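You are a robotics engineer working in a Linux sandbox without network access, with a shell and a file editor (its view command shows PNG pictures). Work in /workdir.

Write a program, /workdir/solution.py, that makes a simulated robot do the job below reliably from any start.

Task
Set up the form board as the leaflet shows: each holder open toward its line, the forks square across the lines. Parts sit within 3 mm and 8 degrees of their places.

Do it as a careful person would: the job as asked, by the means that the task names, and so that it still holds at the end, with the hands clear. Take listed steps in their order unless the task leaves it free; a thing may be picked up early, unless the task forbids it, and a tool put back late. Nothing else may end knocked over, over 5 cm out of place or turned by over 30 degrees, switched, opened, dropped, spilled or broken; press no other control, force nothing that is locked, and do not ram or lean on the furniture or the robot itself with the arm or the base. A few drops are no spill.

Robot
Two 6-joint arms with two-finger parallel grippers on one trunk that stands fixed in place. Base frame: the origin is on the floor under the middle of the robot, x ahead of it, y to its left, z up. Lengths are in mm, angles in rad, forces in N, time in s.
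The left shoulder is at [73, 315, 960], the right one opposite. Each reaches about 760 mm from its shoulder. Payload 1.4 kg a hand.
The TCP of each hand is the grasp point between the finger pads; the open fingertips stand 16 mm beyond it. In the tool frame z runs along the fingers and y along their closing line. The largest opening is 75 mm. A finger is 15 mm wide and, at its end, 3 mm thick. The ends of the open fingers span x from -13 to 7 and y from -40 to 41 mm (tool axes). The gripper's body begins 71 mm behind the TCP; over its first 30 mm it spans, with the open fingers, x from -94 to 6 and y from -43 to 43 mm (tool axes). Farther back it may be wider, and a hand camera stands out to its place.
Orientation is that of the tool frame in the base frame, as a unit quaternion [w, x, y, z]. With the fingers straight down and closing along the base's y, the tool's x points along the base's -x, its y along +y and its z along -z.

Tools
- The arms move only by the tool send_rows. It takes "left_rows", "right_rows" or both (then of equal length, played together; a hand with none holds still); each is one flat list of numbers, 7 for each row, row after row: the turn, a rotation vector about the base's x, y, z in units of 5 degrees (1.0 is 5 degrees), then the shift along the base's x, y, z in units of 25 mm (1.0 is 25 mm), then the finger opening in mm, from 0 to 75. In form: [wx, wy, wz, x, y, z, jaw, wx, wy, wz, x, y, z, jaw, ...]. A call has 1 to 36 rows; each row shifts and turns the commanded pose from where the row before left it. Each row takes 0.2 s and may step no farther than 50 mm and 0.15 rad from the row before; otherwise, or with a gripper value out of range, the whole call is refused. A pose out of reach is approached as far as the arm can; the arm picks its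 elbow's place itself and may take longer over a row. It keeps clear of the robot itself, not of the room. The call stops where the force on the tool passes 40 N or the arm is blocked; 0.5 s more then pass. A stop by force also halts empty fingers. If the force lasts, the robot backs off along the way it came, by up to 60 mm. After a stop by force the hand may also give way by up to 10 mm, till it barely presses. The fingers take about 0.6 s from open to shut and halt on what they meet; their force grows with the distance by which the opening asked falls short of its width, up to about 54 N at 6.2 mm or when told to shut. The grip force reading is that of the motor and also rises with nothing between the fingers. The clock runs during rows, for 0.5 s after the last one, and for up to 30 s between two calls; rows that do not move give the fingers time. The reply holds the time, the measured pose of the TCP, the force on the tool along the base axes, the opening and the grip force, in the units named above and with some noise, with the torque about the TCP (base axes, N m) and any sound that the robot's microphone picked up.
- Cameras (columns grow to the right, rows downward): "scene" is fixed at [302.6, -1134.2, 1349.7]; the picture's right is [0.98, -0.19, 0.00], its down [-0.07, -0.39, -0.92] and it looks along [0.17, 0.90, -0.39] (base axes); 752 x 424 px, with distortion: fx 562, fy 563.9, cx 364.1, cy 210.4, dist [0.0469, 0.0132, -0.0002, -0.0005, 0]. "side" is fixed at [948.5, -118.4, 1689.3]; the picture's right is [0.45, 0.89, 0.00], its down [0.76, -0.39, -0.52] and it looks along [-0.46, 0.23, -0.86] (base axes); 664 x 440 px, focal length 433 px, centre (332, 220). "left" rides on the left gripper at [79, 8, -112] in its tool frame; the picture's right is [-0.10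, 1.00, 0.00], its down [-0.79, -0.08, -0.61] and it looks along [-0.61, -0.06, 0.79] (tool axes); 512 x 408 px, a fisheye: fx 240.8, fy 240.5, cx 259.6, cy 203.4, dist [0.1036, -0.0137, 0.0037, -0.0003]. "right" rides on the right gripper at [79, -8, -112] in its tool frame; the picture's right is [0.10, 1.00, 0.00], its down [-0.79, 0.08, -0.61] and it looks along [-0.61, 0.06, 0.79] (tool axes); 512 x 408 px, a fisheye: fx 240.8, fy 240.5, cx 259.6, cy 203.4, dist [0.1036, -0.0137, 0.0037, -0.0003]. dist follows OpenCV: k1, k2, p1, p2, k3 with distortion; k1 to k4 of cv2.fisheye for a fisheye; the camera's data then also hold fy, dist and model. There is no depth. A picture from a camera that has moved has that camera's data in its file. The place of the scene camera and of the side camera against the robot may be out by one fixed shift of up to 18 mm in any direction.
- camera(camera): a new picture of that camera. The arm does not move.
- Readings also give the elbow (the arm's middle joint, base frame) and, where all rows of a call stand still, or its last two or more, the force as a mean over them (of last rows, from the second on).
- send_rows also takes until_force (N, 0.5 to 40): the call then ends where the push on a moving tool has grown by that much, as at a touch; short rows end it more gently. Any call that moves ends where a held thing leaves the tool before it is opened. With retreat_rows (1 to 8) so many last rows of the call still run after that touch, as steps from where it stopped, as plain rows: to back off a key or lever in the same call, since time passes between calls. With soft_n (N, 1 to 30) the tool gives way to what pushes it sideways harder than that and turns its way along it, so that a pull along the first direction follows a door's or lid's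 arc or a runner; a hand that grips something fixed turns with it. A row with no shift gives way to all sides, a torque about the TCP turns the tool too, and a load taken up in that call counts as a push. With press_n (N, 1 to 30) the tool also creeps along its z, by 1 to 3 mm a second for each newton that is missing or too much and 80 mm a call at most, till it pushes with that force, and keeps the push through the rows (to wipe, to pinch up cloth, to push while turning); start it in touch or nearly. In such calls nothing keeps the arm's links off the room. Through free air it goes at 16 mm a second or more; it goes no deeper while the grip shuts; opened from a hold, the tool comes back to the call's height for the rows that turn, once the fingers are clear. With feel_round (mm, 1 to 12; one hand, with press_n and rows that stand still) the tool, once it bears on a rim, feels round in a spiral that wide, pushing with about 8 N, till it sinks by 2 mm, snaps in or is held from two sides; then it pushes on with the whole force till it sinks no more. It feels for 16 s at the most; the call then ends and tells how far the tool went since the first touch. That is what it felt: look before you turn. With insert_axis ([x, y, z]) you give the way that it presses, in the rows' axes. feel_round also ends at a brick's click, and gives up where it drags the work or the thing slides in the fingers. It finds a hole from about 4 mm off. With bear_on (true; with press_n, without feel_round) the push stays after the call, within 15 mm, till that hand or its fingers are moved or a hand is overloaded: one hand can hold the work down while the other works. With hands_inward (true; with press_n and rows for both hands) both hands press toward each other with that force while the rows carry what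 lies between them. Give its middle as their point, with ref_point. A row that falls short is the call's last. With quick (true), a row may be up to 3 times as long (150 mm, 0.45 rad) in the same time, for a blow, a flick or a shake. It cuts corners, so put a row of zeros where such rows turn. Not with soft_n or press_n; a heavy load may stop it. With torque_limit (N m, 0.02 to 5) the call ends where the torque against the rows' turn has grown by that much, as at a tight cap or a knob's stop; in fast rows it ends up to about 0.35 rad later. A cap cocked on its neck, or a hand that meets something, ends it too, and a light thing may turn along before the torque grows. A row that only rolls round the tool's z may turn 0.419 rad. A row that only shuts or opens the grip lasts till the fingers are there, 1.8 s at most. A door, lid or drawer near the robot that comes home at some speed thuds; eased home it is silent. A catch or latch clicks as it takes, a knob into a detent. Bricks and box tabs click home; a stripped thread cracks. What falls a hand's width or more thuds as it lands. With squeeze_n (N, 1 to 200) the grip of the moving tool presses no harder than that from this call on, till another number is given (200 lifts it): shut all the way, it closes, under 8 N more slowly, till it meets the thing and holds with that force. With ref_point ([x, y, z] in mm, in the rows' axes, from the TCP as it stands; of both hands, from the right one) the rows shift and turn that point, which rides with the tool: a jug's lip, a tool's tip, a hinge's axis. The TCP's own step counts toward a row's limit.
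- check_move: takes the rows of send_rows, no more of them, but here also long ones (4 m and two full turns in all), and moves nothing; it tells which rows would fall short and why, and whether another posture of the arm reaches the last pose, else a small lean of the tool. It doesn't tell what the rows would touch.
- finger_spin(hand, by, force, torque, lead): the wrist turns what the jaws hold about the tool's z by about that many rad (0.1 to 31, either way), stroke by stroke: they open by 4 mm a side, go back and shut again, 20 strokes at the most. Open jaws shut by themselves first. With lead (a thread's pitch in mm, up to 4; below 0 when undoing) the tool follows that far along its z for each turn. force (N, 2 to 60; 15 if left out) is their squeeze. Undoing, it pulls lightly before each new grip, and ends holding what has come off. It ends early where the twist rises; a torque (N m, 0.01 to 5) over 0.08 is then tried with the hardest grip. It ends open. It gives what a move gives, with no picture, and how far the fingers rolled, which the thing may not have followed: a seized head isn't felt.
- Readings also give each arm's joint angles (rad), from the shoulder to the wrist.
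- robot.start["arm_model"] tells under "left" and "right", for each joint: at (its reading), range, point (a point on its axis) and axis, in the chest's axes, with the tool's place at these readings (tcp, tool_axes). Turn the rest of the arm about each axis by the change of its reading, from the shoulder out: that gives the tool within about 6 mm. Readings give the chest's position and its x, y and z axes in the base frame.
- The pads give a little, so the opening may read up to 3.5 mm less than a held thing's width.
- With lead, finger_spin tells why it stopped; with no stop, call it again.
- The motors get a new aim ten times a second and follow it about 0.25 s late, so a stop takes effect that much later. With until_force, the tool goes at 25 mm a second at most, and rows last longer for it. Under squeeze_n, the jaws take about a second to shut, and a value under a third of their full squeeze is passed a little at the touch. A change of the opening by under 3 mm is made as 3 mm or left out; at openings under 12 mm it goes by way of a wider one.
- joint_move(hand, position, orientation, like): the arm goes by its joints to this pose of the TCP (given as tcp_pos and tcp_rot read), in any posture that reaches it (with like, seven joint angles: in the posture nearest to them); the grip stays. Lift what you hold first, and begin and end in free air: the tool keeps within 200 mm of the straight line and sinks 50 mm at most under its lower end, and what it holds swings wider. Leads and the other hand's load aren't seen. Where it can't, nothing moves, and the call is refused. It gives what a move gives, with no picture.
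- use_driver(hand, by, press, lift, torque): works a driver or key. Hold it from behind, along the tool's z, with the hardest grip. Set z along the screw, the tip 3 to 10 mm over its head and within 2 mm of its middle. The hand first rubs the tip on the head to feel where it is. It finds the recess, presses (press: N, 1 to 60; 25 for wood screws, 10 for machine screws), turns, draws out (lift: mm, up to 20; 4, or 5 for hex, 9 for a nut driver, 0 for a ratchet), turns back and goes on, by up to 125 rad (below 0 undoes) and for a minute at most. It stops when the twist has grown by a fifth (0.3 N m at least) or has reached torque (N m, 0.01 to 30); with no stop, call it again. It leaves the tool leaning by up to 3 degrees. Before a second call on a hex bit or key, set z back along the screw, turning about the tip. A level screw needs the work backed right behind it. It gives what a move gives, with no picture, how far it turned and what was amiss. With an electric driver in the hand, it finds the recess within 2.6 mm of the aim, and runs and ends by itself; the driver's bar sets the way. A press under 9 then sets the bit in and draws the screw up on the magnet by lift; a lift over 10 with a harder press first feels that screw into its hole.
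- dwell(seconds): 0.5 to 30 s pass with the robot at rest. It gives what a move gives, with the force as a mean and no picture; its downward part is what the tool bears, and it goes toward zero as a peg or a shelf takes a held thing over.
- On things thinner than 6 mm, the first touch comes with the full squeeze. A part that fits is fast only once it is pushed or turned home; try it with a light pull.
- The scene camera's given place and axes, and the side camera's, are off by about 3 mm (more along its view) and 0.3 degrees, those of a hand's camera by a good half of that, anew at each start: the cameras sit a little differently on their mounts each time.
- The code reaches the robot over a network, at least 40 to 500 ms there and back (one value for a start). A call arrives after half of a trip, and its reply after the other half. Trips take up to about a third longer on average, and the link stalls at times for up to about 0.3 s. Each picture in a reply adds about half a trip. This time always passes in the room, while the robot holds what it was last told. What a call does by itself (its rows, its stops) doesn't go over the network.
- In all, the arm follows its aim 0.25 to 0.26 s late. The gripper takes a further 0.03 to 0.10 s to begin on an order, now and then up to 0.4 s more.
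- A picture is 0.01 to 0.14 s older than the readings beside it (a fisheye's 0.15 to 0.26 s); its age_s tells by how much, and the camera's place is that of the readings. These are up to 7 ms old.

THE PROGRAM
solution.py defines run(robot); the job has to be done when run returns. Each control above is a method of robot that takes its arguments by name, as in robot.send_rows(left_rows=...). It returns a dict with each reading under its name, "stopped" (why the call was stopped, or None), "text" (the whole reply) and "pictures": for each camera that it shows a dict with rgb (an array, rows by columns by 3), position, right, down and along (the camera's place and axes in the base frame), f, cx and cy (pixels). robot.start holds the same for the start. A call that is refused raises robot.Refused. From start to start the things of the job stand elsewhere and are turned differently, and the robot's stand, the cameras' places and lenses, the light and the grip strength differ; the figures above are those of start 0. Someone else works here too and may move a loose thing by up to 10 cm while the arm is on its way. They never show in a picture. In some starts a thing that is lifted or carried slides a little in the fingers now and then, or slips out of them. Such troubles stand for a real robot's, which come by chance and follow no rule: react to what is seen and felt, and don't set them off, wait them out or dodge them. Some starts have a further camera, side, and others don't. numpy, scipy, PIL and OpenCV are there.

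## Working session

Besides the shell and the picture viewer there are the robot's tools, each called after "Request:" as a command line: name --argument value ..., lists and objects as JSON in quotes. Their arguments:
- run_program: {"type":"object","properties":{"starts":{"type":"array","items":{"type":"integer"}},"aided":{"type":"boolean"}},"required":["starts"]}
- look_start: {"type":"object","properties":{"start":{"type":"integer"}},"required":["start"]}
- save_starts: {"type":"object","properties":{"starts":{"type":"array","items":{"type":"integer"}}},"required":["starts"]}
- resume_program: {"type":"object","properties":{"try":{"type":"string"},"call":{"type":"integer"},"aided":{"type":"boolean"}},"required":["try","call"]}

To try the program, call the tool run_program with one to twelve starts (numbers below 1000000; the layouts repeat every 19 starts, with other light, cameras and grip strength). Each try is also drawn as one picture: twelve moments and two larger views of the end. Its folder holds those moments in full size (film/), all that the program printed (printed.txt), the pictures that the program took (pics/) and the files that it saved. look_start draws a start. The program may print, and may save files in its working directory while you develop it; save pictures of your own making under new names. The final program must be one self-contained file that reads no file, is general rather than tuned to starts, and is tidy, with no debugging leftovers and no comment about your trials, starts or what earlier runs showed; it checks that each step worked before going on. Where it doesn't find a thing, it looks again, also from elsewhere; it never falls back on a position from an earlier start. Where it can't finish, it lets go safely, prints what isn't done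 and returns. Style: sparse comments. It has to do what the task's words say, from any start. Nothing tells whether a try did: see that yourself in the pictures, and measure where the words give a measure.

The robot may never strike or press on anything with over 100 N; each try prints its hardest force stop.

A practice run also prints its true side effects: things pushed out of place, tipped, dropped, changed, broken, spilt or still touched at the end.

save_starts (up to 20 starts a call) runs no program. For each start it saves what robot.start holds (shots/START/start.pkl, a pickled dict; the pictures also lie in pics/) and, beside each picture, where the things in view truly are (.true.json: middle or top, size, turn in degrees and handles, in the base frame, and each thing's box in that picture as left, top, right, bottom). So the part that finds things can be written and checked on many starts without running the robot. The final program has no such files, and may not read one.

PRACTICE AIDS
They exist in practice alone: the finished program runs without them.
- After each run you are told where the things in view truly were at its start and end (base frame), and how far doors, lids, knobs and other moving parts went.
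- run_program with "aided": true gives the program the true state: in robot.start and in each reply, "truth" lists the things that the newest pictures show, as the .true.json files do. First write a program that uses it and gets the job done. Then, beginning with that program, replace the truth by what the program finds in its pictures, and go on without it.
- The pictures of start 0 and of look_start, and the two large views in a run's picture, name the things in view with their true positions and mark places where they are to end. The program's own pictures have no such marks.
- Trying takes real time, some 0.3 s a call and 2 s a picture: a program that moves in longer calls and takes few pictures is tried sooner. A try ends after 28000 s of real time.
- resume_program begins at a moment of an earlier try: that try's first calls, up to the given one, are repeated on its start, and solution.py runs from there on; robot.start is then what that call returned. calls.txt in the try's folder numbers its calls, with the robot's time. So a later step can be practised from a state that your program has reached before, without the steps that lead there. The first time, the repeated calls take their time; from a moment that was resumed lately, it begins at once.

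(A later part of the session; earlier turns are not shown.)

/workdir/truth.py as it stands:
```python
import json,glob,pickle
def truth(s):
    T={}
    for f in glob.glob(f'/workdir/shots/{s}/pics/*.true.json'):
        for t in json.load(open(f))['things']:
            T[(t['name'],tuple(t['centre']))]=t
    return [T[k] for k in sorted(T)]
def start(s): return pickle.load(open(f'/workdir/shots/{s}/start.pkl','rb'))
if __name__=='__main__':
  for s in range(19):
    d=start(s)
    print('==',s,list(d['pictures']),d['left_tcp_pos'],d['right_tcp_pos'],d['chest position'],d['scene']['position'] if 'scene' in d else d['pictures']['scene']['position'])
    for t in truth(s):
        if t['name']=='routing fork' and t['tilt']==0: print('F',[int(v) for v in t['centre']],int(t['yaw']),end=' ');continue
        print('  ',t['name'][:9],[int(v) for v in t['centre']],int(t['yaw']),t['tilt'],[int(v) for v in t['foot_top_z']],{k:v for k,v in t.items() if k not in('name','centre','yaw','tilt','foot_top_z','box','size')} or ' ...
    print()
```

```bash
cd /workdir; python3 - <<'E'
from truth import *
import numpy as np
np.set_printoptions(precision=2,suppress=True,linewidth=150)
from scipy.spatial.transform import Rotation as Ro
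for s in (0,1,9,19):
  d=start(s)
  for side in ('left','right'):
    m=d['arm_model'][side]
    P=np.array(m['point']);A=np.array(m['axis']);q=np.array(m['at']);T=np.array(m['tcp']);X=np.array(m['tool_axes'])
    # to zero config
    tgt=np.array([0,0,0,np.pi/2,np.pi/2,np.pi/2,0])
    Rr=np.eye(3);t=np.zeros(3);out=[]
    for i in range(7):
        p=Rr@P[i]+t;a=Rr@A[i];out.append((p,a))
        if i==2: continue
        Ri=Ro.from_rotvec(a/np.linalg.norm(a)*(tgt[i]-q[i])).as_matrix()
        Rr=Ri@Rr;t=Ri@(t-p)+p
    print(s,side)
    if s==0:
      for p,a in out: print('  ',p,a)
    print('  tcp',Rr@T+t,(Rr@X.T).T.ravel())
    c=d['pictures'][side]; qq=d[side+'_tcp_rot']; Rt=Ro.from_quat([*qq[1:],qq[0]]).as_matrix()
    print('  cam',Rt.T@(c['position']-d[side+'_tcp_pos']),np.round(Rt.T@c['right'],4).tolist(),np.round(Rt.T@c['along'],4).tolist())
E
cat > solution.py <<'E'
import numpy as np, pickle, time, os
def run(robot):
    print(os.getcwd(), os.listdir('.'), os.path.exists('/workdir/truth.py'), os.cpu_count())
    print([k for k in dir(robot) if not k.startswith('_')])
    t=time.time()
    r=robot.send_rows(right_rows=[0,0,0,1,0,0,75]*4)
    print(time.time()-t,r['text'],list(r),list(r['pictures']))
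    t=time.time()
    r=robot.send_rows(right_rows=[0,0,0,0,0,0,75]*4)
    print(time.time()-t,r['text'])
    t=time.time()
    r=robot.camera(camera='right')
    print(time.time()-t,r['text'],list(r))
    r=robot.check_move(right_rows=[0,0,0,20,0,0,75])
    print(r['text'])
    r=robot.joint_move(hand='right',position=[350,-50,1000],orientation=[0,0,1,0])
    print(r['text'])
    r=robot.dwell(seconds=1)
    print(r['text'])
    import inspect
    for k in ('send_rows','camera','joint_move'):
        print(k,getattr(robot,k).__doc__)
E
```

```text
0 left
   [ 60.  300.  -40.9] [ 0.  0. -1.]
   [ 80.02 299.96   0.  ] [0. 1. 0.]
   [ 80.02 299.96   0.  ] [0. 0. 0.]
   [ 80.03 299.98 264.05] [ 0.  1. -0.]
   [325.   300.01 323.95] [0. 1. 0.]
   [364.52 299.94 249.99] [ 1. -0. -0.]
   [325.02 299.98 214.63] [ 0. -0.  1.]
  tcp [280.94 300.    83.7 ] [-1.  0.  0.  0.  1.  0. -0.  0. -1.]
  cam [  77.99    8.14 -112.4 ] [-0.0989, 0.9951, 0.0015] [-0.6091, -0.0617, 0.7908]
0 right
   [  60.  -300.   -40.9] [0. 0. 1.]
   [  80.05 -299.96    0.  ] [0. 1. 0.]
   [  80.05 -299.96    0.  ] [0. 0. 0.]
   [  80.04 -299.95  264.02] [0. 1. 0.]
   [ 325.04 -300.02  323.97] [0. 1. 0.]
   [ 364.5  -300.05  249.99] [-1.  0.  0.]
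   [ 325.06 -300.02  214.67] [-0.  0. -1.]
  tcp [ 280.98 -300.     83.69] [-1.  0.  0. -0.  1.  0. -0.  0. -1.]
  cam [  78.8    -8.2  -112.38] [0.0972, 0.9954, -0.0] [-0.6094, 0.0595, 0.7905]
1 left
  tcp [281.02 300.01  83.71] [-1. -0. -0. -0.  1. -0.  0. -0. -1.]
  cam [  78.42    7.41 -112.29] [-0.0979, 0.9952, 0.0016] [-0.6097, -0.0612, 0.7903]
1 right
  tcp [ 281.01 -300.05   83.66] [-1.  0. -0. -0.  1. -0.  0. -0. -1.]
  cam [  79.16   -8.02 -112.87] [0.0967, 0.9953, -0.0004] [-0.6089, 0.0594, 0.791]
9 left
  tcp [280.99 300.06  83.71] [-1.  0. -0.  0.  1.  0.  0.  0. -1.]
  cam [  79.39    7.36 -112.35] [-0.0973, 0.9952, 0.0013] [-0.6091, -0.0606, 0.7907]
9 right
  tcp [ 281.03 -300.02   83.72] [-1. -0.  0. -0.  1. -0. -0.  0. -1.]
  cam [  79.71   -7.25 -112.19] [0.0978, 0.9951, 0.0002] [-0.6097, 0.0597, 0.7903]
19 left
  tcp [280.97 300.02  83.75] [-1. -0.  0. -0.  1. -0.  0. -0. -1.]
  cam [  79.4     8.55 -112.17] [-0.0981, 0.9952, -0.0005] [-0.6081, -0.0595, 0.7916]
19 right
  tcp [ 281.1  -300.03   83.73] [-1. -0. -0.  0.  1. -0.  0. -0. -1.]
  cam [  78.41   -7.25 -112.37] [0.0967, 0.9954, 0.0005] [-0.609, 0.0588, 0.791]
```

Request:
run_program --starts '[0]'

```text
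start 0: the program crashed; ended at 4 s after 5 calls; force stops 0; side effects: none; picture: runs/003_start0/film.png
truly, at the start (base frame, mm): clip nest middle [317.0, 233.0, 762.0], turned 98.0 degrees; clip nest middle [558.0, 355.0, 762.0], turned 20.0 degrees; guide post middle [362.0, 567.0, 776.0], turned 36.0 degrees; guide post middle [328.0, 132.0, 776.0], turned -19.0 degrees; guide post middle [677.0, 539.0, 776.0], turned 107.0 degrees; guide post middle [332.0, 428.0, 776.0], turned 52.0 degrees; routing fork middle [535.0, 462.0, 783.0], turned -90.0 degrees; routing fork middle [535.0, 408.0, 783.0], turned -90.0 degrees; routing fork middle [585.0, 462.0, 783.0], turned -90.0 degrees; routing fork middle [585.0, 408.0, 783.0], turned -90.0 degrees; routing fork middle [635.0, 462.0, 783.0], turned -90.0 degrees; connector holder middle [488.0, -338.0, 762.0], turned -26.0 degrees; connector holder middle [583.0, -333.0, 762.0], turned 29.0 degrees; connector holder middle [662.0, -292.0, 762.0], turned 150.0 degrees; connector holder middle [316.0, -229.0, 758.0], turned -95.0 degrees
truly, at the end (base frame, mm): clip nest middle [317.0, 233.0, 762.0], turned 98.0 degrees; clip nest middle [558.0, 355.0, 762.0], turned 20.0 degrees; guide post middle [362.0, 567.0, 776.0], turned 36.0 degrees; guide post middle [328.0, 132.0, 776.0], turned -19.0 degrees; guide post middle [677.0, 539.0, 776.0], turned 107.0 degrees; guide post middle [332.0, 428.0, 776.0], turned 52.0 degrees; routing fork middle [535.0, 462.0, 783.0], turned -90.0 degrees; routing fork middle [535.0, 408.0, 783.0], turned -90.0 degrees; routing fork middle [585.0, 462.0, 783.0], turned -90.0 degrees; routing fork middle [585.0, 408.0, 783.0], turned -90.0 degrees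; routing fork middle [635.0, 462.0, 783.0], turned -90.0 degrees; connector holder middle [488.0, -338.0, 762.0], turned -26.0 degrees; connector holder middle [583.0, -333.0, 762.0], turned 29.0 degrees; connector holder middle [662.0, -292.0, 762.0], turned 150.0 degrees; connector holder middle [316.0, -229.0, 758.0], turned -95.0 degrees
1, -4.3]
right_moment: [0.04, -0.07, -0.06]
right_gripper_width: 75.0
right_grip_force: 0.1
right_joint angles: [0.684, 0.777, 0.0, 0.824, 1.518, 1.562, 0.682]
right_elbow: [219.0, -170.1, 1148.2]
right joints allow a turn about the tool's z of: [1.396, 0.0]
chest position: [-0.0, -0.0, 960.0]
chest axes: [[1.0, 0.0, 0.0], [0.0, 1.0, 0.0], [0.0, 0.0, 1.0]] ['stopped', 'text', 'clock', 'left_tcp_pos', 'left_tcp_rot', 'left_contact_force', 'left_moment', 'left_gripper_width', 'left_grip_force', 'left_joint angles', 'left_elbow', 'right_tcp_pos', 'right_tcp_rot', 'right_contact_force', 'right_moment', 'right_gripper_width', 'right_grip_force', 'right_joint angles', 'right_elbow', "right joints allow a turn about the tool's z of", 'chest position', 'chest axes', 'pictures'] []
1.0939984321594238 clock: 2.9
left_tcp_pos: [194.8, 519.8, 1006.5]
left_tcp_rot: [-0.002, -0.003, 1.0, 0.011]
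left_contact_force: [0.4, -0.6, -0.1]
left_mean force: [-0.05, 0.26, -0.23]
left_moment: [-0.01, 0.01, 0.02]
left_gripper_width: 75.0
left_grip_force: 0.1
left_joint angles: [-0.88, 0.033, 0.0, 1.686, 1.408, 1.587, -0.874]
left_elbow: [78.0, 322.0, 1224.0]
right_tcp_pos: [369.9, -10.2, 960.5]
right_tcp_rot: [0.007, 0.0, 1.0, 0.01]
right_contact_force: [-6.7, -4.7, -3.5]
right_mean force: [-5.91, -4.21, -2.72]
right_moment: [0.0, -0.05, -0.04]
right_gripper_width: 75.0
right_grip_force: 0.1
right_joint angles: [0.682, 0.777, 0.0, 0.822, 1.518, 1.562, 0.682]
right_elbow: [219.1, -171.0, 1147.8]
right joints allow a turn about the tool's z of: [1.396, 0.0]
chest position: [-0.0, -0.0, 960.0]
chest axes: [[1.0, 0.0, 0.0], [0.0, 1.0, 0.0], [0.0, 0.0, 1.0]]
2.017627000808716 taken ['stopped', 'text', 'taken', 'pictures']
right hand would fall short: row 1 (row 1: joint 4 at its end (1 is at the shoulder); short by 501.0 mm and 0.0 rad; no clear posture reaches the last pose from here)
Traceback (most recent call last):
  File "solution.py", line 16, in run
    r=robot.joint_move(hand='right',position=[350,-50,1000],orientation=[0,0,1,0])
Refused: it found no way there; nothing moved
```

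```bash
cd /workdir; ls -R runs | head -40; head -30 runs/003_start0/printed.txt; cat runs/003_start0/calls.txt
```

```text
runs:
003_start0

runs/003_start0:
calls.txt
film
film.png
pics
printed.txt
solution.py

runs/003_start0/film:
00_0s.png
01_0s.png
02_0s.png
03_0s.png
04_0s.png
05_0s.png
06_4s.png
07_4s.png
08_4s.png
09_4s.png
10_4s.png
11_4s.png

runs/003_start0/pics:
000_left.json
000_left.png
000_right.json
000_right.png
000_scene.json
000_scene.png
000_side.json
000_side.png
003_right.json
003_right.png
/workdir/runs/003_start0 ['.link', 'solution.py', 'printed.txt', 'pics'] True 2
['Refused', 'start']
1.2079081535339355 clock: 1.4
left_tcp_pos: [194.8, 519.8, 1006.5]
left_tcp_rot: [-0.002, -0.003, 1.0, 0.011]
left_contact_force: [0.2, -0.1, 0.0]
left_moment: [0.03, 0.0, -0.01]
left_gripper_width: 75.0
left_grip_force: 0.0
left_joint angles: [-0.88, 0.033, 0.0, 1.686, 1.408, 1.587, -0.874]
left_elbow: [78.0, 322.0, 1224.0]
right_tcp_pos: [369.5, -10.2, 960.4]
right_tcp_rot: [0.006, -0.001, 1.0, 0.01]
right_contact_force: [-8.7, -7.1, -4.3]
right_moment: [0.04, -0.07, -0.06]
right_gripper_width: 75.0
right_grip_force: 0.1
right_joint angles: [0.684, 0.777, 0.0, 0.824, 1.518, 1.562, 0.682]
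right_elbow: [219.0, -170.1, 1148.2]
right joints allow a turn about the tool's z of: [1.396, 0.0]
chest position: [-0.0, -0.0, 960.0]
chest axes: [[1.0, 0.0, 0.0], [0.0, 1.0, 0.0], [0.0, 0.0, 1.0]] ['stopped', 'text', 'clock', 'left_tcp_pos', 'left_tcp_rot', 'left_contact_force', 'left_moment', 'left_gripper_width', 'left_grip_force', 'left_joint angles', 'left_elbow', 'right_tcp_pos', 'right_tcp_rot', 'right_contact_force', 'right_moment', 'right_gripper_width', 'right_grip_force', 'right_joint angles', 'right_elbow', "right joints allow a turn about the tool's z of", 'chest position', 'chest axes', 'pictures'] []
1.0939984321594238 clock: 2.9
left_tcp_pos: [194.8, 519.8, 1006.5]
left_tcp_rot: [-0.002, -0.003, 1.0, 0.011]
left_contact_force: [0.4, -0.6, -0.1]
left_mean force: [-0.05, 0.26, -0.23]
left_moment: [-0.01, 0.01, 0.02]
left_gripper_width: 75.0
left_grip_force: 0.1
1 1.4 s send_rows
2 2.9 s send_rows
3 3.1 s camera
4 3.3 s check_move
```

```bash
mkdir -p /workdir/dev; cd /workdir/dev; cat > kin.py <<'E'
import numpy as np, cv2
from scipy.spatial.transform import Rotation as Ro
PI=np.pi
def rot(v): return cv2.Rodrigues(np.asarray(v,float))[0]
def rvec(R): return Ro.from_matrix(R).as_rotvec()
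def pose(R=None,p=(0,0,0)):
    T=np.eye(4)
    if R is not None: T[:3,:3]=R
    T[:3,3]=p
    return T
def inv(T): return pose(T[:3,:3].T,-T[:3,:3].T@T[:3,3])
def tf(T,P): return np.asarray(P)@T[:3,:3].T+T[:3,3]
def unit(v): v=np.asarray(v,float); return v/np.linalg.norm(v)
SG={'left':1,'right':-1}
Q0=np.array([0,0,PI/2,PI/2,PI/2,0])
LO=np.array([-2.583,-1.536,0.035,-1.536,0.035,-2.059]);HI=np.array([3.019,2.059,3.054,1.536,3.107,2.059])
def axes(h):
    s=SG[h]
    P=np.array([[60,0,0],[80,0,0],[80,0,264],[325,0,324],[325,0,250],[325,0,250.]])+[0,300*s,960]
    A=np.array([[0,0,-s],[0,1,0],[0,1,0],[0,1,0],[s,0,0],[0,0,s]],float)
    return P,A,pose(np.diag([-1.,1,-1]),[281,300*s,1043.7])
def fk(h,q,full=False):
    P,A,T0=axes(h);T=np.eye(4);ps=[];ax=[]
    for i in range(6):
        ps.append(tf(T,P[i]));ax.append(T[:3,:3]@A[i])
        R=rot(A[i]*(q[i]-Q0[i]));T=T@pose(R,P[i]-R@P[i])
    return (T@T0,np.array(ps),np.array(ax)) if full else T@T0
def ik(h,T):
    s=SG[h];R=T[:3,:3]
    W=T[:3,3]-166.3*R[:,2]-44*R[:,0]-[60,300*s,960]
    a=np.arctan2(W[1],W[0]);r=np.hypot(W[0],W[1])-20
    M=rot([0,0,-a])@R@np.diag([-1.,1,-1])
    ph,b,c=Ro.from_matrix(M).as_euler('YXZ')
    x=r+74*np.sin(ph);z=W[2]+74*np.cos(ph)
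    L=np.hypot(245,60);d2=x*x+z*z
    ce=(d2-264**2-L*L)/(2*264*L)
    if abs(ce)>1: return None
    e=np.arccos(ce)
    q2=np.arctan2(x,z)-np.arctan2(L*np.sin(e),264+L*np.cos(e))
    q3=e+np.arctan2(60,245)
    return np.array([-s*a,q2,q3,ph+PI-q2-q3,PI/2+s*b,s*c])
def ok(q,m=0.02): return q is not None and (q>LO+m).all() and (q<HI-m).all()
def tool(h,p,tilt=0,roll=0,side=0):
    """tilt outward, roll relative to the arm plane (deg)"""
    a=np.arctan2(p[1]-300*SG[h],p[0]-60)
    R=rot([0,0,a])@rot([0,-np.radians(tilt),0])@rot([np.radians(side),0,0])@rot([0,0,np.radians(roll)])@np.diag([-1.,1,-1])
    return pose(R,p)
def read_pose(r,h):
    q=r[h+'_tcp_rot'];return pose(Ro.from_quat([*q[1:],q[0]]).as_matrix(),r[h+'_tcp_pos'])
def read_q(r,h): return np.delete(r[h+'_joint angles'],2)
def cam_pose(c):
    M=np.array([c['right'],c['down'],c['along']]).T;u,_,v=np.linalg.svd(M)
    return pose(u@v,c['position'])
def project(c,T,P):
    X=tf(inv(T),P);k=c.get('dist',np.zeros(5))
    if c.get('model')=='fisheye':
        r=np.hypot(X[...,0],X[...,1])+1e-9;t=np.arctan2(r,X[...,2]);t2=t*t
        s=t*(1+t2*(k[0]+t2*(k[1]+t2*(k[2]+t2*k[3]))))/r
        x,y=X[...,0]*s,X[...,1]*s
    else:
        x,y=X[...,0]/X[...,2],X[...,1]/X[...,2];r2=x*x+y*y
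        s=1+r2*(k[0]+r2*(k[1]+r2*k[4]))
        x,y=x*s+2*k[2]*x*y+k[3]*(r2+2*x*x),y*s+k[2]*(r2+2*y*y)+2*k[3]*x*y
    return np.stack([x*c['f']+c['cx'],y*c.get('fy',c['f'])+c['cy']],-1)
def rays(c,uv):
    uv=np.asarray(uv,float);k=c.get('dist',np.zeros(5))
    x=(uv[...,0]-c['cx'])/c['f'];y=(uv[...,1]-c['cy'])/c.get('fy',c['f']);d=np.hypot(x,y)+1e-12;t=d.copy()
    if c.get('model')=='fisheye':
        for _ in range(12):
            t2=t*t;t=d/(1+t2*(k[0]+t2*(k[1]+t2*(k[2]+t2*k[3]))))
        return np.stack([x/d*np.sin(t),y/d*np.sin(t),np.cos(t)],-1)
    for _ in range(12):
        t2=t*t;t=d/(1+t2*(k[0]+t2*(k[1]+t2*k[4])))
    v=np.stack([x/d*t,y/d*t,np.ones_like(t)],-1);return v/np.linalg.norm(v,axis=-1,keepdims=True)
class Mover:
    def __init__(s,robot):
        s.robot=robot;s.r=robot.start;s.jaw={'left':75,'right':75};s.log=[]
    def T(s,h): return read_pose(s.r,h)
    def send(s,h,Ts,jaw=None,**kw):
        if jaw is not None: s.jaw[h]=jaw
        cur=s.T(h);rows=[]
        for T in Ts:
            w=rvec(T[:3,:3]@cur[:3,:3].T);d=T[:3,3]-cur[:3,3]
            n=int(max(1,np.ceil(np.linalg.norm(w)/0.14),np.ceil(np.linalg.norm(d)/45)))
            rows+=[[*(w/n/np.radians(5)),*(d/n/25),s.jaw[h]]]*n;cur=T
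        for i in range(0,len(rows),36):
            s.r=s.robot.send_rows(**{h+'_rows':[float(x) for r in rows[i:i+36] for x in r]},**kw)
            if s.r['stopped']: print('stopped',s.r['stopped']);break
        return s.r
    def goq(s,h,T,jaw=None):
        q1=ik(h,T)
        if not ok(q1): print('unreachable',h,T[:3,3],q1);return False
        q0=read_q(s.r,h);T0=s.T(h)
        n=int(max(1,np.abs(q1-q0).max()/0.11,np.linalg.norm(T[:3,3]-T0[:3,3])/35))+1
        s.send(h,[fk(h,q0+(q1-q0)*k/n) for k in range(1,n+1)],jaw);return True
    def shot(s,h,tag=''):
        s.r=s.robot.dwell(seconds=0.5)
        c=s.robot.camera(camera=h)['pictures'][h]
        s.log.append(dict(tag=tag,h=h,cam=c,r={k:v for k,v in s.r.items() if k not in('pictures',)}));return c
E
python3 - <<'E'
import sys;sys.path.insert(0,'/workdir')
from kin import *
from truth import *
np.set_printoptions(precision=3,suppress=True,linewidth=150)
d=start(0)
for h in SG:
    q=read_q(d,h);print(fk(h,q)[:3,3],d[h+'_tcp_pos'],ik(h,fk(h,q))-q)
    q=np.array([.3,.5,1.2,.7,1.1,.9]);print(ik(h,fk(h,q))-q)
# reach table
for z in (775,830,900,950):
  for roll in (0,90):
    print(z,roll,[(t,(lambda a:(a[0],a[-1]) if a else None)([r for r in range(100,800,5) if ok(ik('left',tool('left',[60+r,300,z],t,roll)))])) for t in (-45,-30,-15,0,15,30,45,60,90)])
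def tri(obs):
    A=np.zeros((3,3));b=np.zeros(3)
    for c,uv in obs:
        T=cam_pose(c);v=T[:3,:3]@rays(c,uv);M=np.eye(3)-np.outer(v,v);A+=M;b+=M@T[:3,3]
    return np.linalg.solve(A,b)
sc,si=d['pictures']['scene'],d['pictures']['side']
for a,b in [((238,778),(312,402)),((803,717),(455,730)),((600,405),(1015,457)),((185,432),(823,190)),((925,85),(1185,603)),((1320,272),(520,1005)),((700,478),(925,568)),((998,778),(438,885))]:
    print(tri([(sc,(240+a[0]/4,90+a[1]/4)),(si,(110+b[0]/3,100+b[1]/3))]))
E
```

```text
[ 194.487  519.866 1006.903] [194.7, 519.8, 1006.5] [ 0. -0. -0.  0.  0.  0.]
[-0. -0.  0. -0.  0. -0.]
[271.703 -11.114 960.023] [271.6, -11.1, 960.5] [ 0. -0.  0. -0. -0.  0.]
[-0. -0.  0. -0.  0. -0.]
775 0 [(-45, (100, 270)), (-30, (100, 345)), (-15, (100, 425)), (0, (100, 485)), (15, (110, 550)), (30, (180, 615)), (45, (250, 670)), (60, (300, 720)), (90, (580, 755))]
775 90 [(-45, (100, 285)), (-30, (100, 375)), (-15, (100, 460)), (0, (100, 530)), (15, (150, 590)), (30, (220, 650)), (45, (275, 700)), (60, (100, 735)), (90, (100, 740))]
830 0 [(-45, (100, 240)), (-30, (100, 320)), (-15, (100, 405)), (0, (100, 480)), (15, (100, 540)), (30, (100, 605)), (45, (215, 670)), (60, (295, 720)), (90, (550, 765))]
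830 90 [(-45, (100, 245)), (-30, (100, 340)), (-15, (100, 440)), (0, (100, 520)), (15, (100, 585)), (30, (170, 645)), (45, (265, 700)), (60, (100, 740)), (90, (100, 755))]
900 0 [(-45, (100, 170)), (-30, (100, 255)), (-15, (100, 355)), (0, (100, 450)), (15, (100, 520)), (30, (100, 585)), (45, (115, 655)), (60, (185, 710)), (90, (475, 775))]
900 90 [(-45, (100, 135)), (-30, (100, 260)), (-15, (100, 385)), (0, (100, 490)), (15, (100, 565)), (30, (100, 630)), (45, (100, 690)), (60, (100, 735)), (90, (100, 770))]
950 0 [(-45, None), (-30, (100, 145)), (-15, (100, 295)), (0, (100, 410)), (15, (100, 495)), (30, (100, 565)), (45, (100, 635)), (60, (160, 700)), (90, (345, 775))]
950 90 [(-45, None), (-30, None), (-15, (100, 310)), (0, (100, 455)), (15, (100, 545)), (30, (100, 610)), (45, (120, 675)), (60, (140, 730)), (90, (100, 770))]
[ 358.174 -141.237  768.509]
[ 657.215 -137.709  769.467]
[658.133 340.631 764.871]
[359.739 339.326 768.149]
[ 851.643  251.073 1008.516]
[ 881.299 -163.017 1011.384]
[701.951 230.511 750.379]
[ 745.153 -188.497  752.879]
```

```bash
cd /workdir; cat > solution.py <<'E'
import sys,pickle; sys.path.insert(0,'/workdir/dev')
from kin import *
def run(robot):
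    m=Mover(robot)
    m.goq('left',tool('left',[250,560,1000],15))
    for p,t,r,s in [((400,-50,930),15,0,0),((480,-80,880),15,0,0),((520,-60,830),20,0,0),((400,-60,830),0,-30,0),((400,-60,830),0,60,0),((400,-100,850),0,-90,0),((560,-40,920),70,-20,0),((600,-130,900),75,-20,0),((540,-330,830),20,0,0),((620,-330,830),35,0,0),((470,-330,820),5,60,0),((350,-230,820),0,0,0),((330,-240,810),0,90,0),((330,-240,810),0,-90,0),((300,-450,950),10,0,0)]:
        if m.goq('right',tool('right',p,t,r,s)): m.shot('right'); print(p,m.T('right')[:3,3])
    m.goq('right',tool('right',[250,-500,1000],15))
    for p,t,r,s in [((400,300,950),15,0,0),((480,200,880),15,0,0),((560,200,840),25,0,0),((450,100,870),0,0,0),((400,230,830),0,0,0),((400,250,850),0,60,0),((400,250,850),0,-60,0),((600,120,910),75,15,0),((560,430,860),20,0,0),((520,420,850),15,80,0),((350,430,850),0,0,0),((350,430,850),0,80,0)]:
        if m.goq('left',tool('left',p,t,r,s)): m.shot('left'); print(p,m.T('left')[:3,3])
    m.goq('left',tool('left',[250,560,1000],15))
    pickle.dump(m.log,open('log.pkl','wb'))
E
```

```text
(no output)
```

Request:
run_program --starts '[0]'

```text
start 0: the program ran to its end; ended at 121 s after 84 calls; force stops 0; side effects: none; picture: runs/004_start0/film.png
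truly, at the start (base frame, mm): clip nest middle [317.0, 233.0, 762.0], turned 98.0 degrees; clip nest middle [558.0, 355.0, 762.0], turned 20.0 degrees; guide post middle [362.0, 567.0, 776.0], turned 36.0 degrees; guide post middle [328.0, 132.0, 776.0], turned -19.0 degrees; guide post middle [677.0, 539.0, 776.0], turned 107.0 degrees; guide post middle [332.0, 428.0, 776.0], turned 52.0 degrees; routing fork middle [535.0, 462.0, 783.0], turned -90.0 degrees; routing fork middle [535.0, 408.0, 783.0], turned -90.0 degrees; routing fork middle [585.0, 462.0, 783.0], turned -90.0 degrees; routing fork middle [585.0, 408.0, 783.0], turned -90.0 degrees; routing fork middle [635.0, 462.0, 783.0], turned -90.0 degrees; connector holder middle [488.0, -338.0, 762.0], turned -26.0 degrees; connector holder middle [583.0, -333.0, 762.0], turned 29.0 degrees; connector holder middle [662.0, -292.0, 762.0], turned 150.0 degrees; connector holder middle [316.0, -229.0, 758.0], turned -95.0 degrees
truly, at the end (base frame, mm): clip nest middle [317.0, 233.0, 762.0], turned 98.0 degrees; clip nest middle [558.0, 355.0, 762.0], turned 20.0 degrees; guide post middle [362.0, 567.0, 776.0], turned 36.0 degrees; guide post middle [328.0, 132.0, 776.0], turned -19.0 degrees; guide post middle [677.0, 539.0, 776.0], turned 107.0 degrees; guide post middle [332.0, 428.0, 776.0], turned 52.0 degrees; routing fork middle [535.0, 462.0, 783.0], turned -90.0 degrees; routing fork middle [535.0, 408.0, 783.0], turned -90.0 degrees; routing fork middle [585.0, 462.0, 783.0], turned -90.0 degrees; routing fork middle [585.0, 408.0, 783.0], turned -90.0 degrees; routing fork middle [635.0, 462.0, 783.0], turned -90.0 degrees; connector holder middle [488.0, -338.0, 762.0], turned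 -26.0 degrees; connector holder middle [583.0, -333.0, 762.0], turned 29.0 degrees; connector holder middle [662.0, -292.0, 762.0], turned 150.0 degrees; connector holder middle [349.0, -307.0, 758.0], turned -101.0 degrees
(400, -50, 930) [396.1 -50.4 931.4]
(480, -80, 880) [479.6 -78.2 880.9]
(520, -60, 830) [520.6 -59.  829.8]
(400, -60, 830) [407.1 -62.  821.1]
(400, -60, 830) [396.4 -63.2 832. ]
(400, -100, 850) [401.1 -95.7 850.5]
(560, -40, 920) [559.7 -41.5 916.7]
(600, -130, 900) [ 599.7 -128.7  916. ]
(540, -330, 830) [ 539.5 -327.8  824.6]
(620, -330, 830) [ 617.1 -332.7  831. ]
(470, -330, 820) [ 475.  -332.1  810.5]
(350, -230, 820) [ 348.9 -229.4  824.6]
(330, -240, 810) [ 328.8 -241.9  809.8]
(330, -240, 810) [ 328.6 -237.   811.1]
(300, -450, 950) [ 300.7 -448.5  943.8]
(400, 300, 950) [402.9 300.8 952.5]
(480, 200, 880) [475.  200.7 879.2]
(560, 200, 840) [559.8 199.1 841.8]
(450, 100, 870) [455.8 101.2 869.1]
(400, 230, 830) [396.7 229.1 822.8]
(400, 250, 850) [403.7 249.3 850.1]
(400, 250, 850) [397.9 252.6 851.2]
(600, 120, 910) [602.1 121.6 921.5]
(560, 430, 860) [559.8 424.  856.3]
(520, 420, 850) [516.9 421.6 839.1]
(350, 430, 850) [355.4 431.1 852. ]
(350, 430, 850) [346.5 428.8 851.2]
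```

```bash
cd /workdir; cat > dev/sheet.py <<'E'
import sys,pickle,cv2,numpy as np
def sheet(ims,out,cols=3,s=1,labels=None,flip=False):
    o=[]
    for i,im in enumerate(ims):
        if flip: im=im[::-1,::-1]
        im=cv2.resize(np.ascontiguousarray(im[...,::-1]),None,fx=s,fy=s,interpolation=cv2.INTER_CUBIC if s>=1 else cv2.INTER_AREA)
        cv2.putText(im,str(labels[i] if labels else i),(3,16),0,.55,(0,255,255),2);o.append(im)
    H=max(a.shape[0] for a in o);W=max(a.shape[1] for a in o)
    o=[cv2.copyMakeBorder(a,0,H-a.shape[0],0,W-a.shape[1],0) for a in o]
    while len(o)%cols:o.append(np.zeros_like(o[0]))
    cv2.imwrite(out,np.vstack([np.hstack(o[i:i+cols]) for i in range(0,len(o),cols)]))
if __name__=='__main__':
    L=pickle.load(open(sys.argv[1],'rb'));idx=eval(sys.argv[2])
    sheet([L[i]['cam']['rgb'] for i in idx],sys.argv[3],int(sys.argv[4]),float(sys.argv[5]),list(idx),True)
E
python3 dev/sheet.py runs/004_start0/log.pkl "range(0,9)" v/a.png 3 1; python3 dev/sheet.py runs/004_start0/log.pkl "[9,10,12,13,17,19,23,24,26]" v/b.png 3 1
```

```text
(no output)
```

View /workdir/v/a.png

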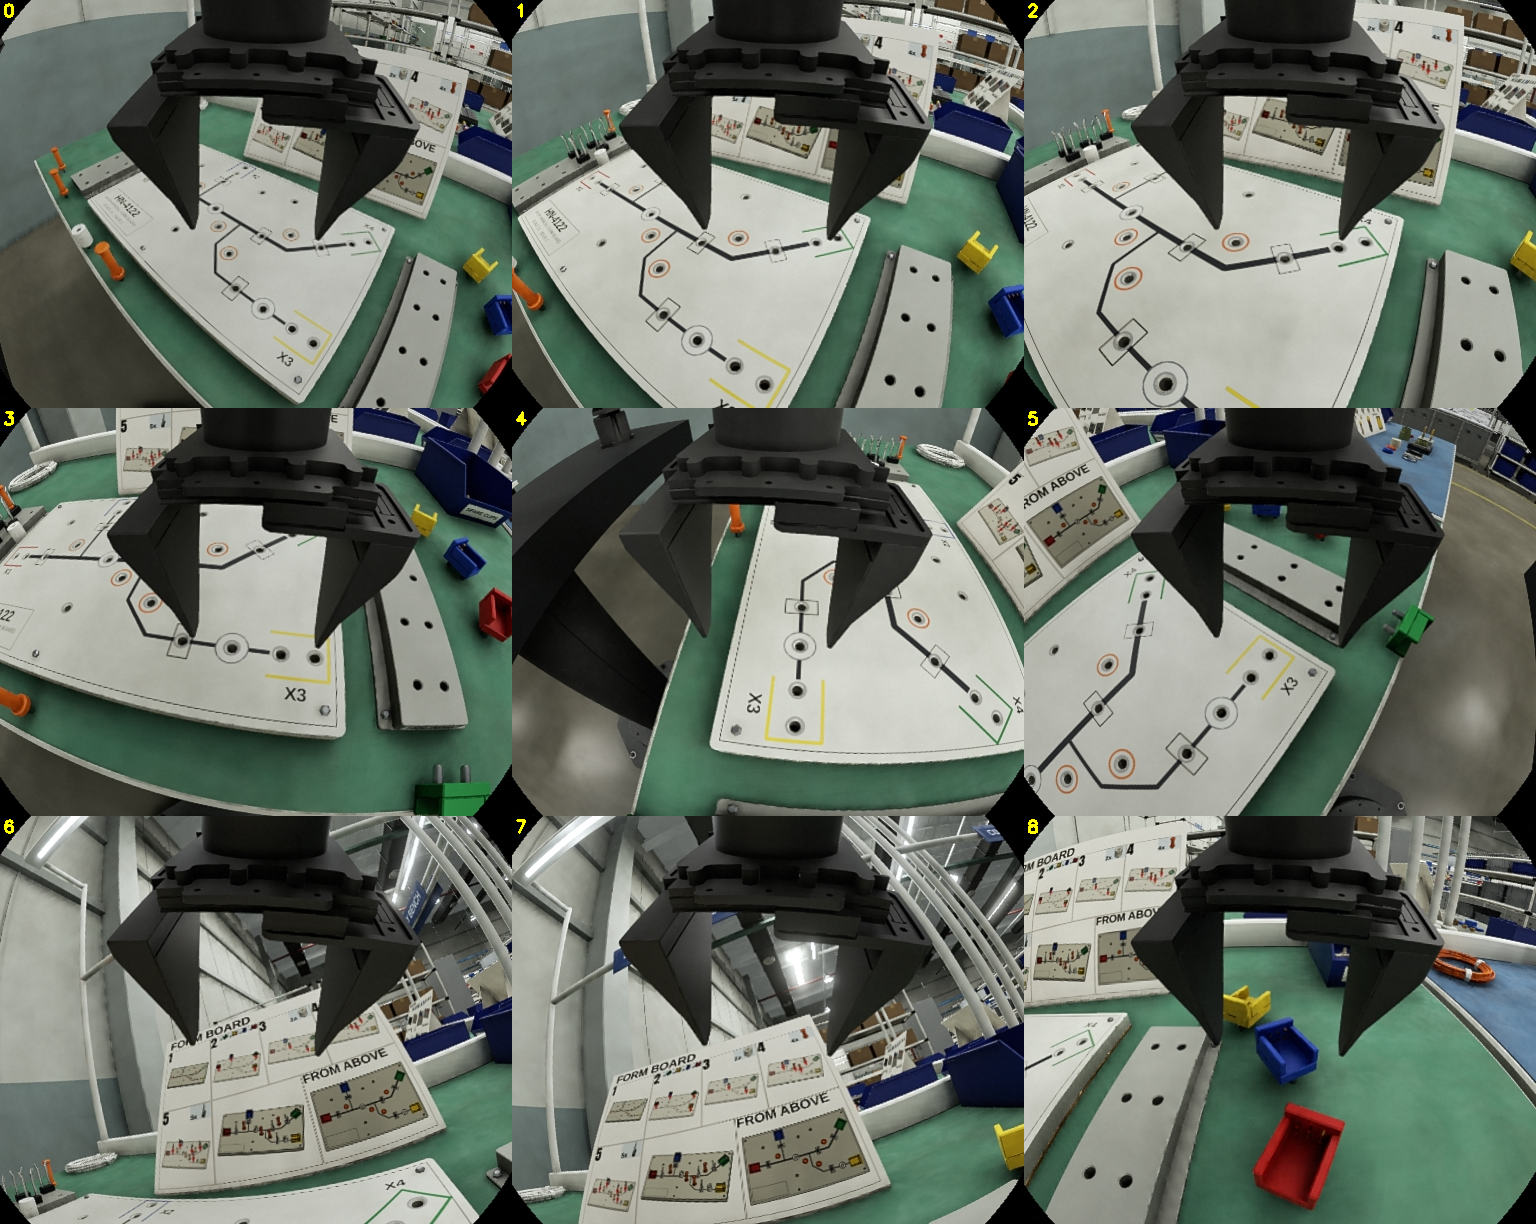

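View /workdir/v/b.png

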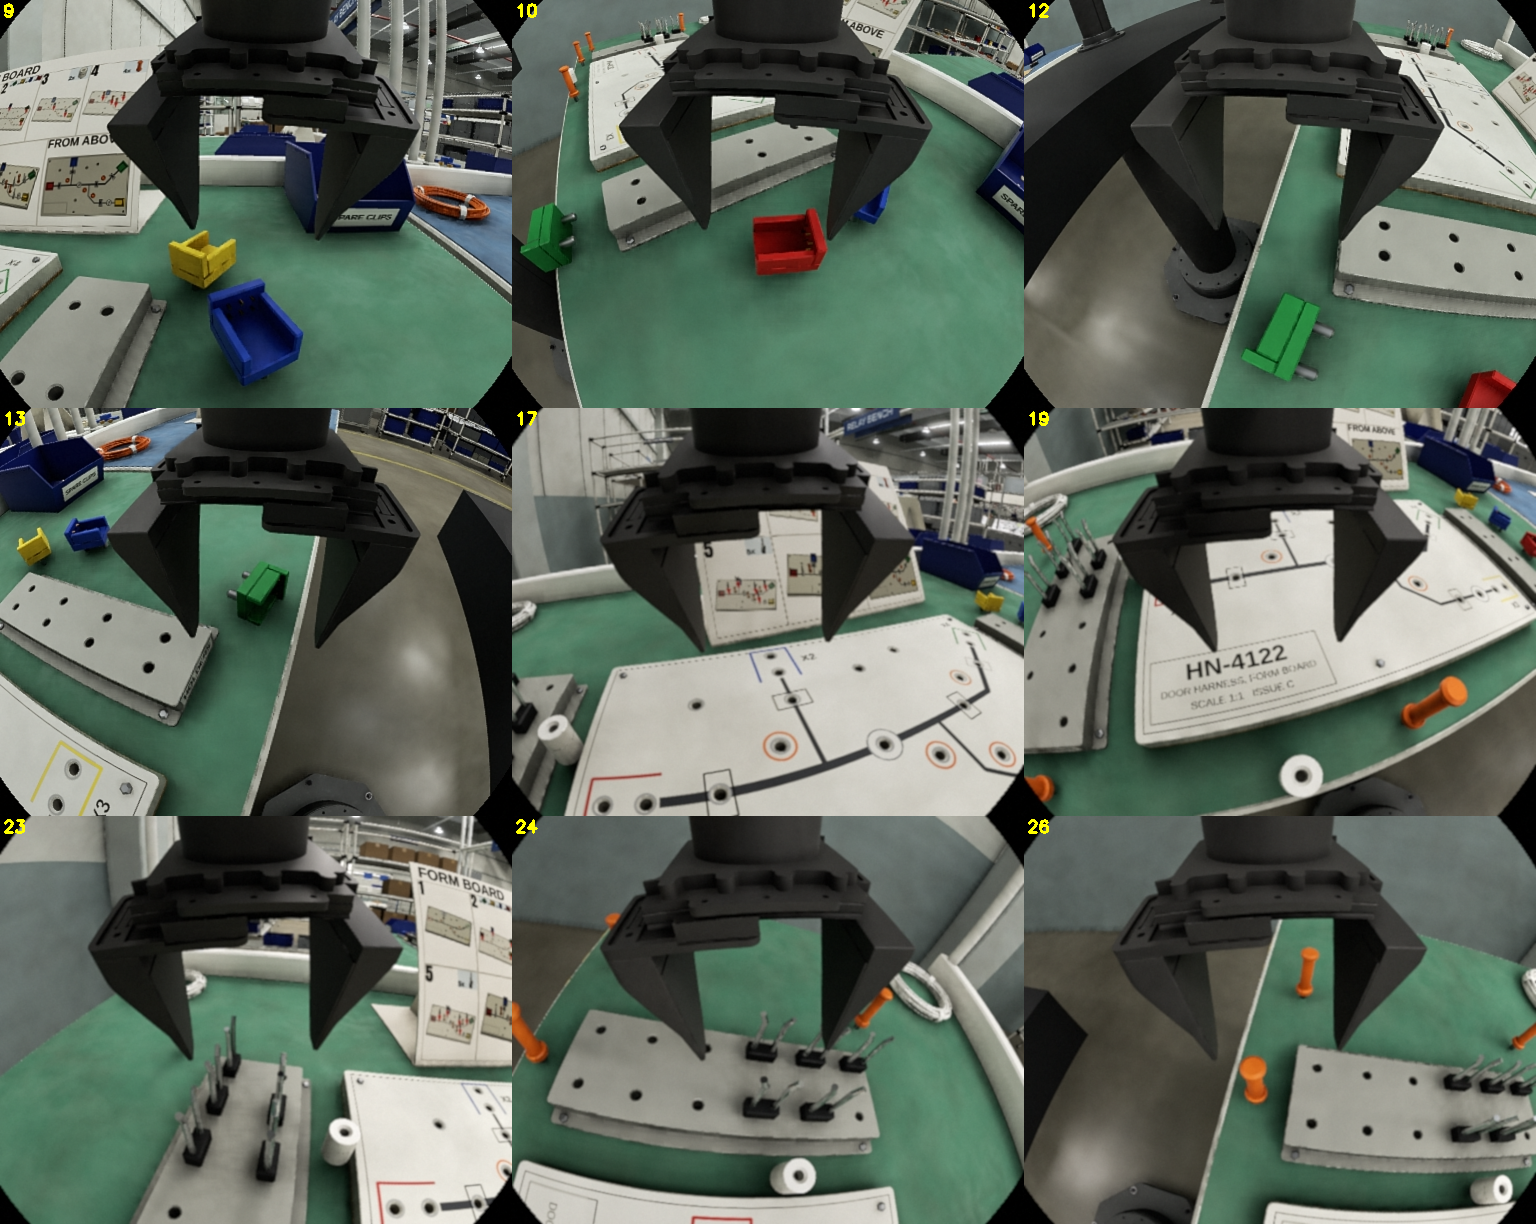

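```bash
cd /workdir/dev; cat > rect.py <<'E'
import sys;sys.path.insert(0,'/workdir')
from kin import *
from truth import *
from sheet import sheet
def ortho(c,T,z,x0,x1,y0,y1,res,B=None):
    xs=np.arange(x1,x0,-res);ys=np.arange(y1,y0,-res)
    X,Y=np.meshgrid(xs,ys,indexing='ij');P=np.stack([X,Y,np.full_like(X,z,dtype=float)],-1).astype(float)
    if B is not None: P=tf(B,P)
    uv=project(c,T,P).astype(np.float32)
    return cv2.remap(c['rgb'],uv[...,0],uv[...,1],cv2.INTER_CUBIC)
if __name__=='__main__':
  ims=[]
  for s in range(19):
    best=max((start(k)['pictures']['side'] for k in (s,s+19)),key=lambda c:-c['along'][2])
    ims.append(ortho(best,cam_pose(best),760,150,900,-650,650,2.6))
  sheet(ims[:12],'../v/a.png',3);sheet(ims[12:],'../v/b.png',3,labels=list(range(12,19)))
E
python3 rect.py
```

```text
(no output)
```

View /workdir/v/a.png

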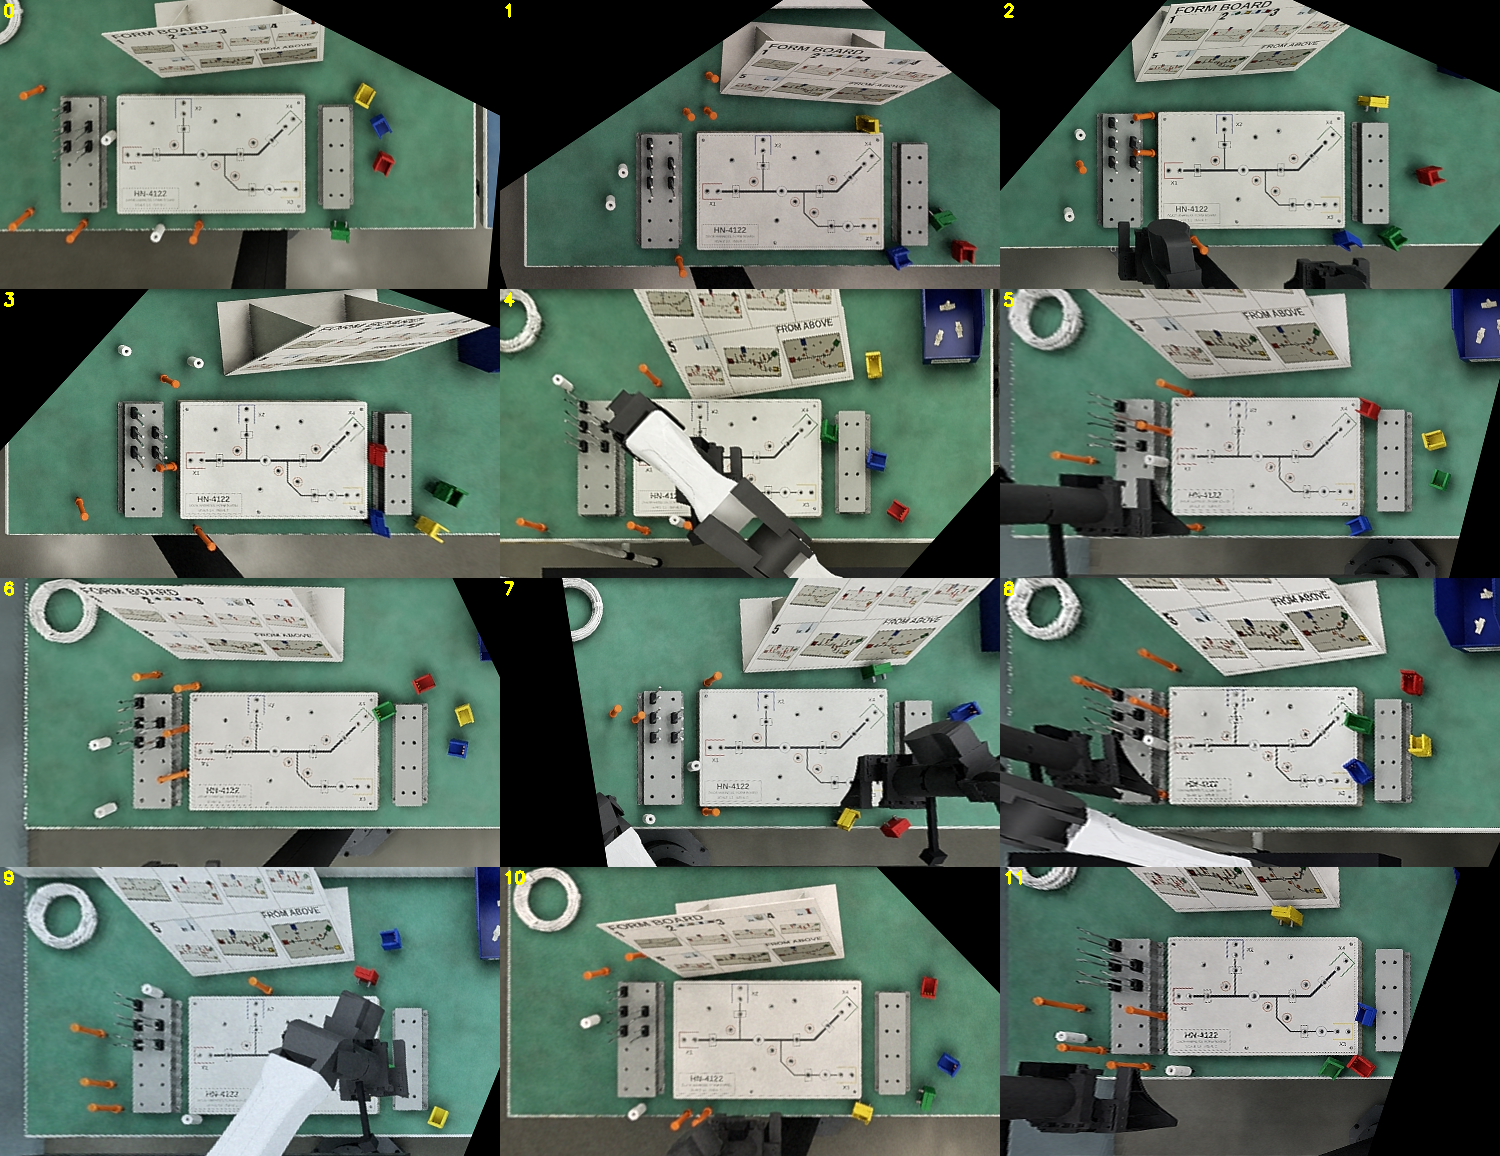

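View /workdir/v/b.png

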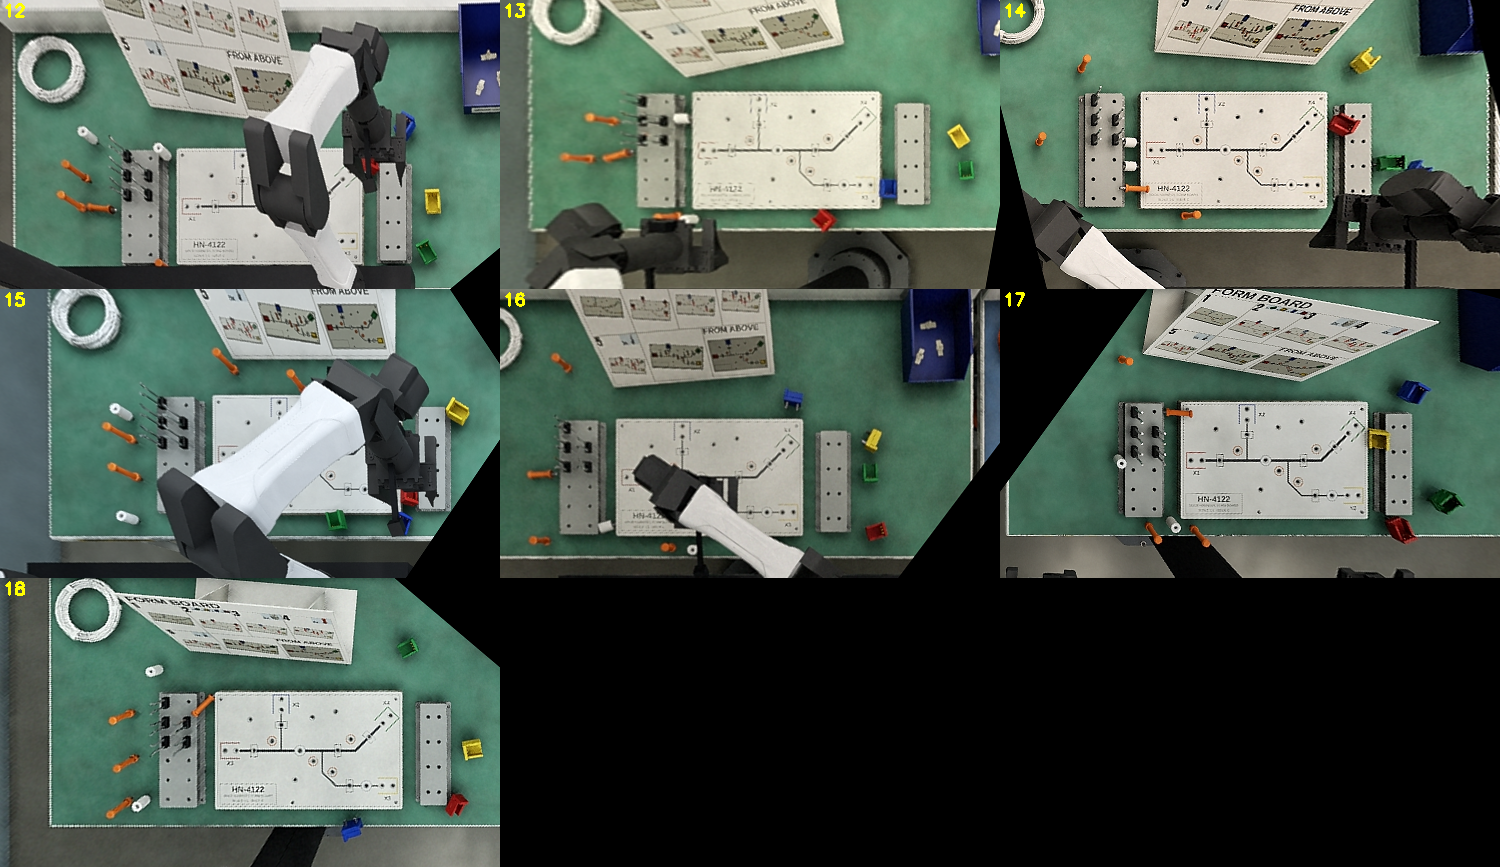

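```bash
cd /workdir/dev; python3 - <<'E'
from rect import *
import pickle
acc=[];ref=None
for s in range(38):
    f=[t for t in truth(s) if t['name']=='routing fork'][0]['centre'];c0=np.round((np.array(f[:2])-[35,308])/50)*50
    if s<19: print(s,c0,end='; ')
    c=start(s)['pictures']['side']
    if -c['along'][2]<0.72: continue
    o=ortho(c,cam_pose(c),760,c0[0]-230,c0[0]+230,c0[1]-420,c0[1]+420,0.5).astype(np.float32)
    acc.append((s,o))
ref=[o for s,o in acc if s==18][0]
def hp(o):
    g=o.mean(2);return cv2.GaussianBlur(g,(0,0),3)-cv2.GaussianBlur(g,(0,0),20)
out=[];mask=np.zeros(ref.shape[:2],np.uint8);mask[150:770,350:1330]=1
for s,o in acc:
    r=cv2.matchTemplate(hp(o),hp(ref)[140:780,340:1340],cv2.TM_CCOEFF_NORMED);_,v,_,l=cv2.minMaxLoc(r)
    W=np.eye(3,dtype=np.float32);W[0,2]=l[0]-340;W[1,2]=l[1]-140
    try: cc,W=cv2.findTransformECC(hp(ref),hp(o),W,cv2.MOTION_HOMOGRAPHY,(3,50,1e-5),mask,1)
    except: continue
    if cc>0.8: out.append(cv2.warpPerspective(o,W,o.shape[1::-1],flags=cv2.INTER_CUBIC|cv2.WARP_INVERSE_MAP))
print(len(out))
m=np.median(out,0).clip(0,255).astype(np.uint8)
cv2.imwrite('../v/a.png',m[...,::-1])
E
```

```text
0 [500. 100.]; 1 [ 400. -100.]; 2 [450.   0.]; 3 [450. -50.]; 4 [450.  50.]; 5 [450. -50.]; 6 [ 450. -100.]; 7 [ 450. -100.]; 8 [450. -50.]; 9 [ 400. -100.]; 10 [450. -50.]; 11 [550. -50.]; 12 [350. -50.]; 13 [ 500. -100.]; 14 [500.  50.]; 15 [ 450. -150.]; 16 [400. 100.]; 17 [450. -50.]; 18 [ 450. -150.]; 1
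```

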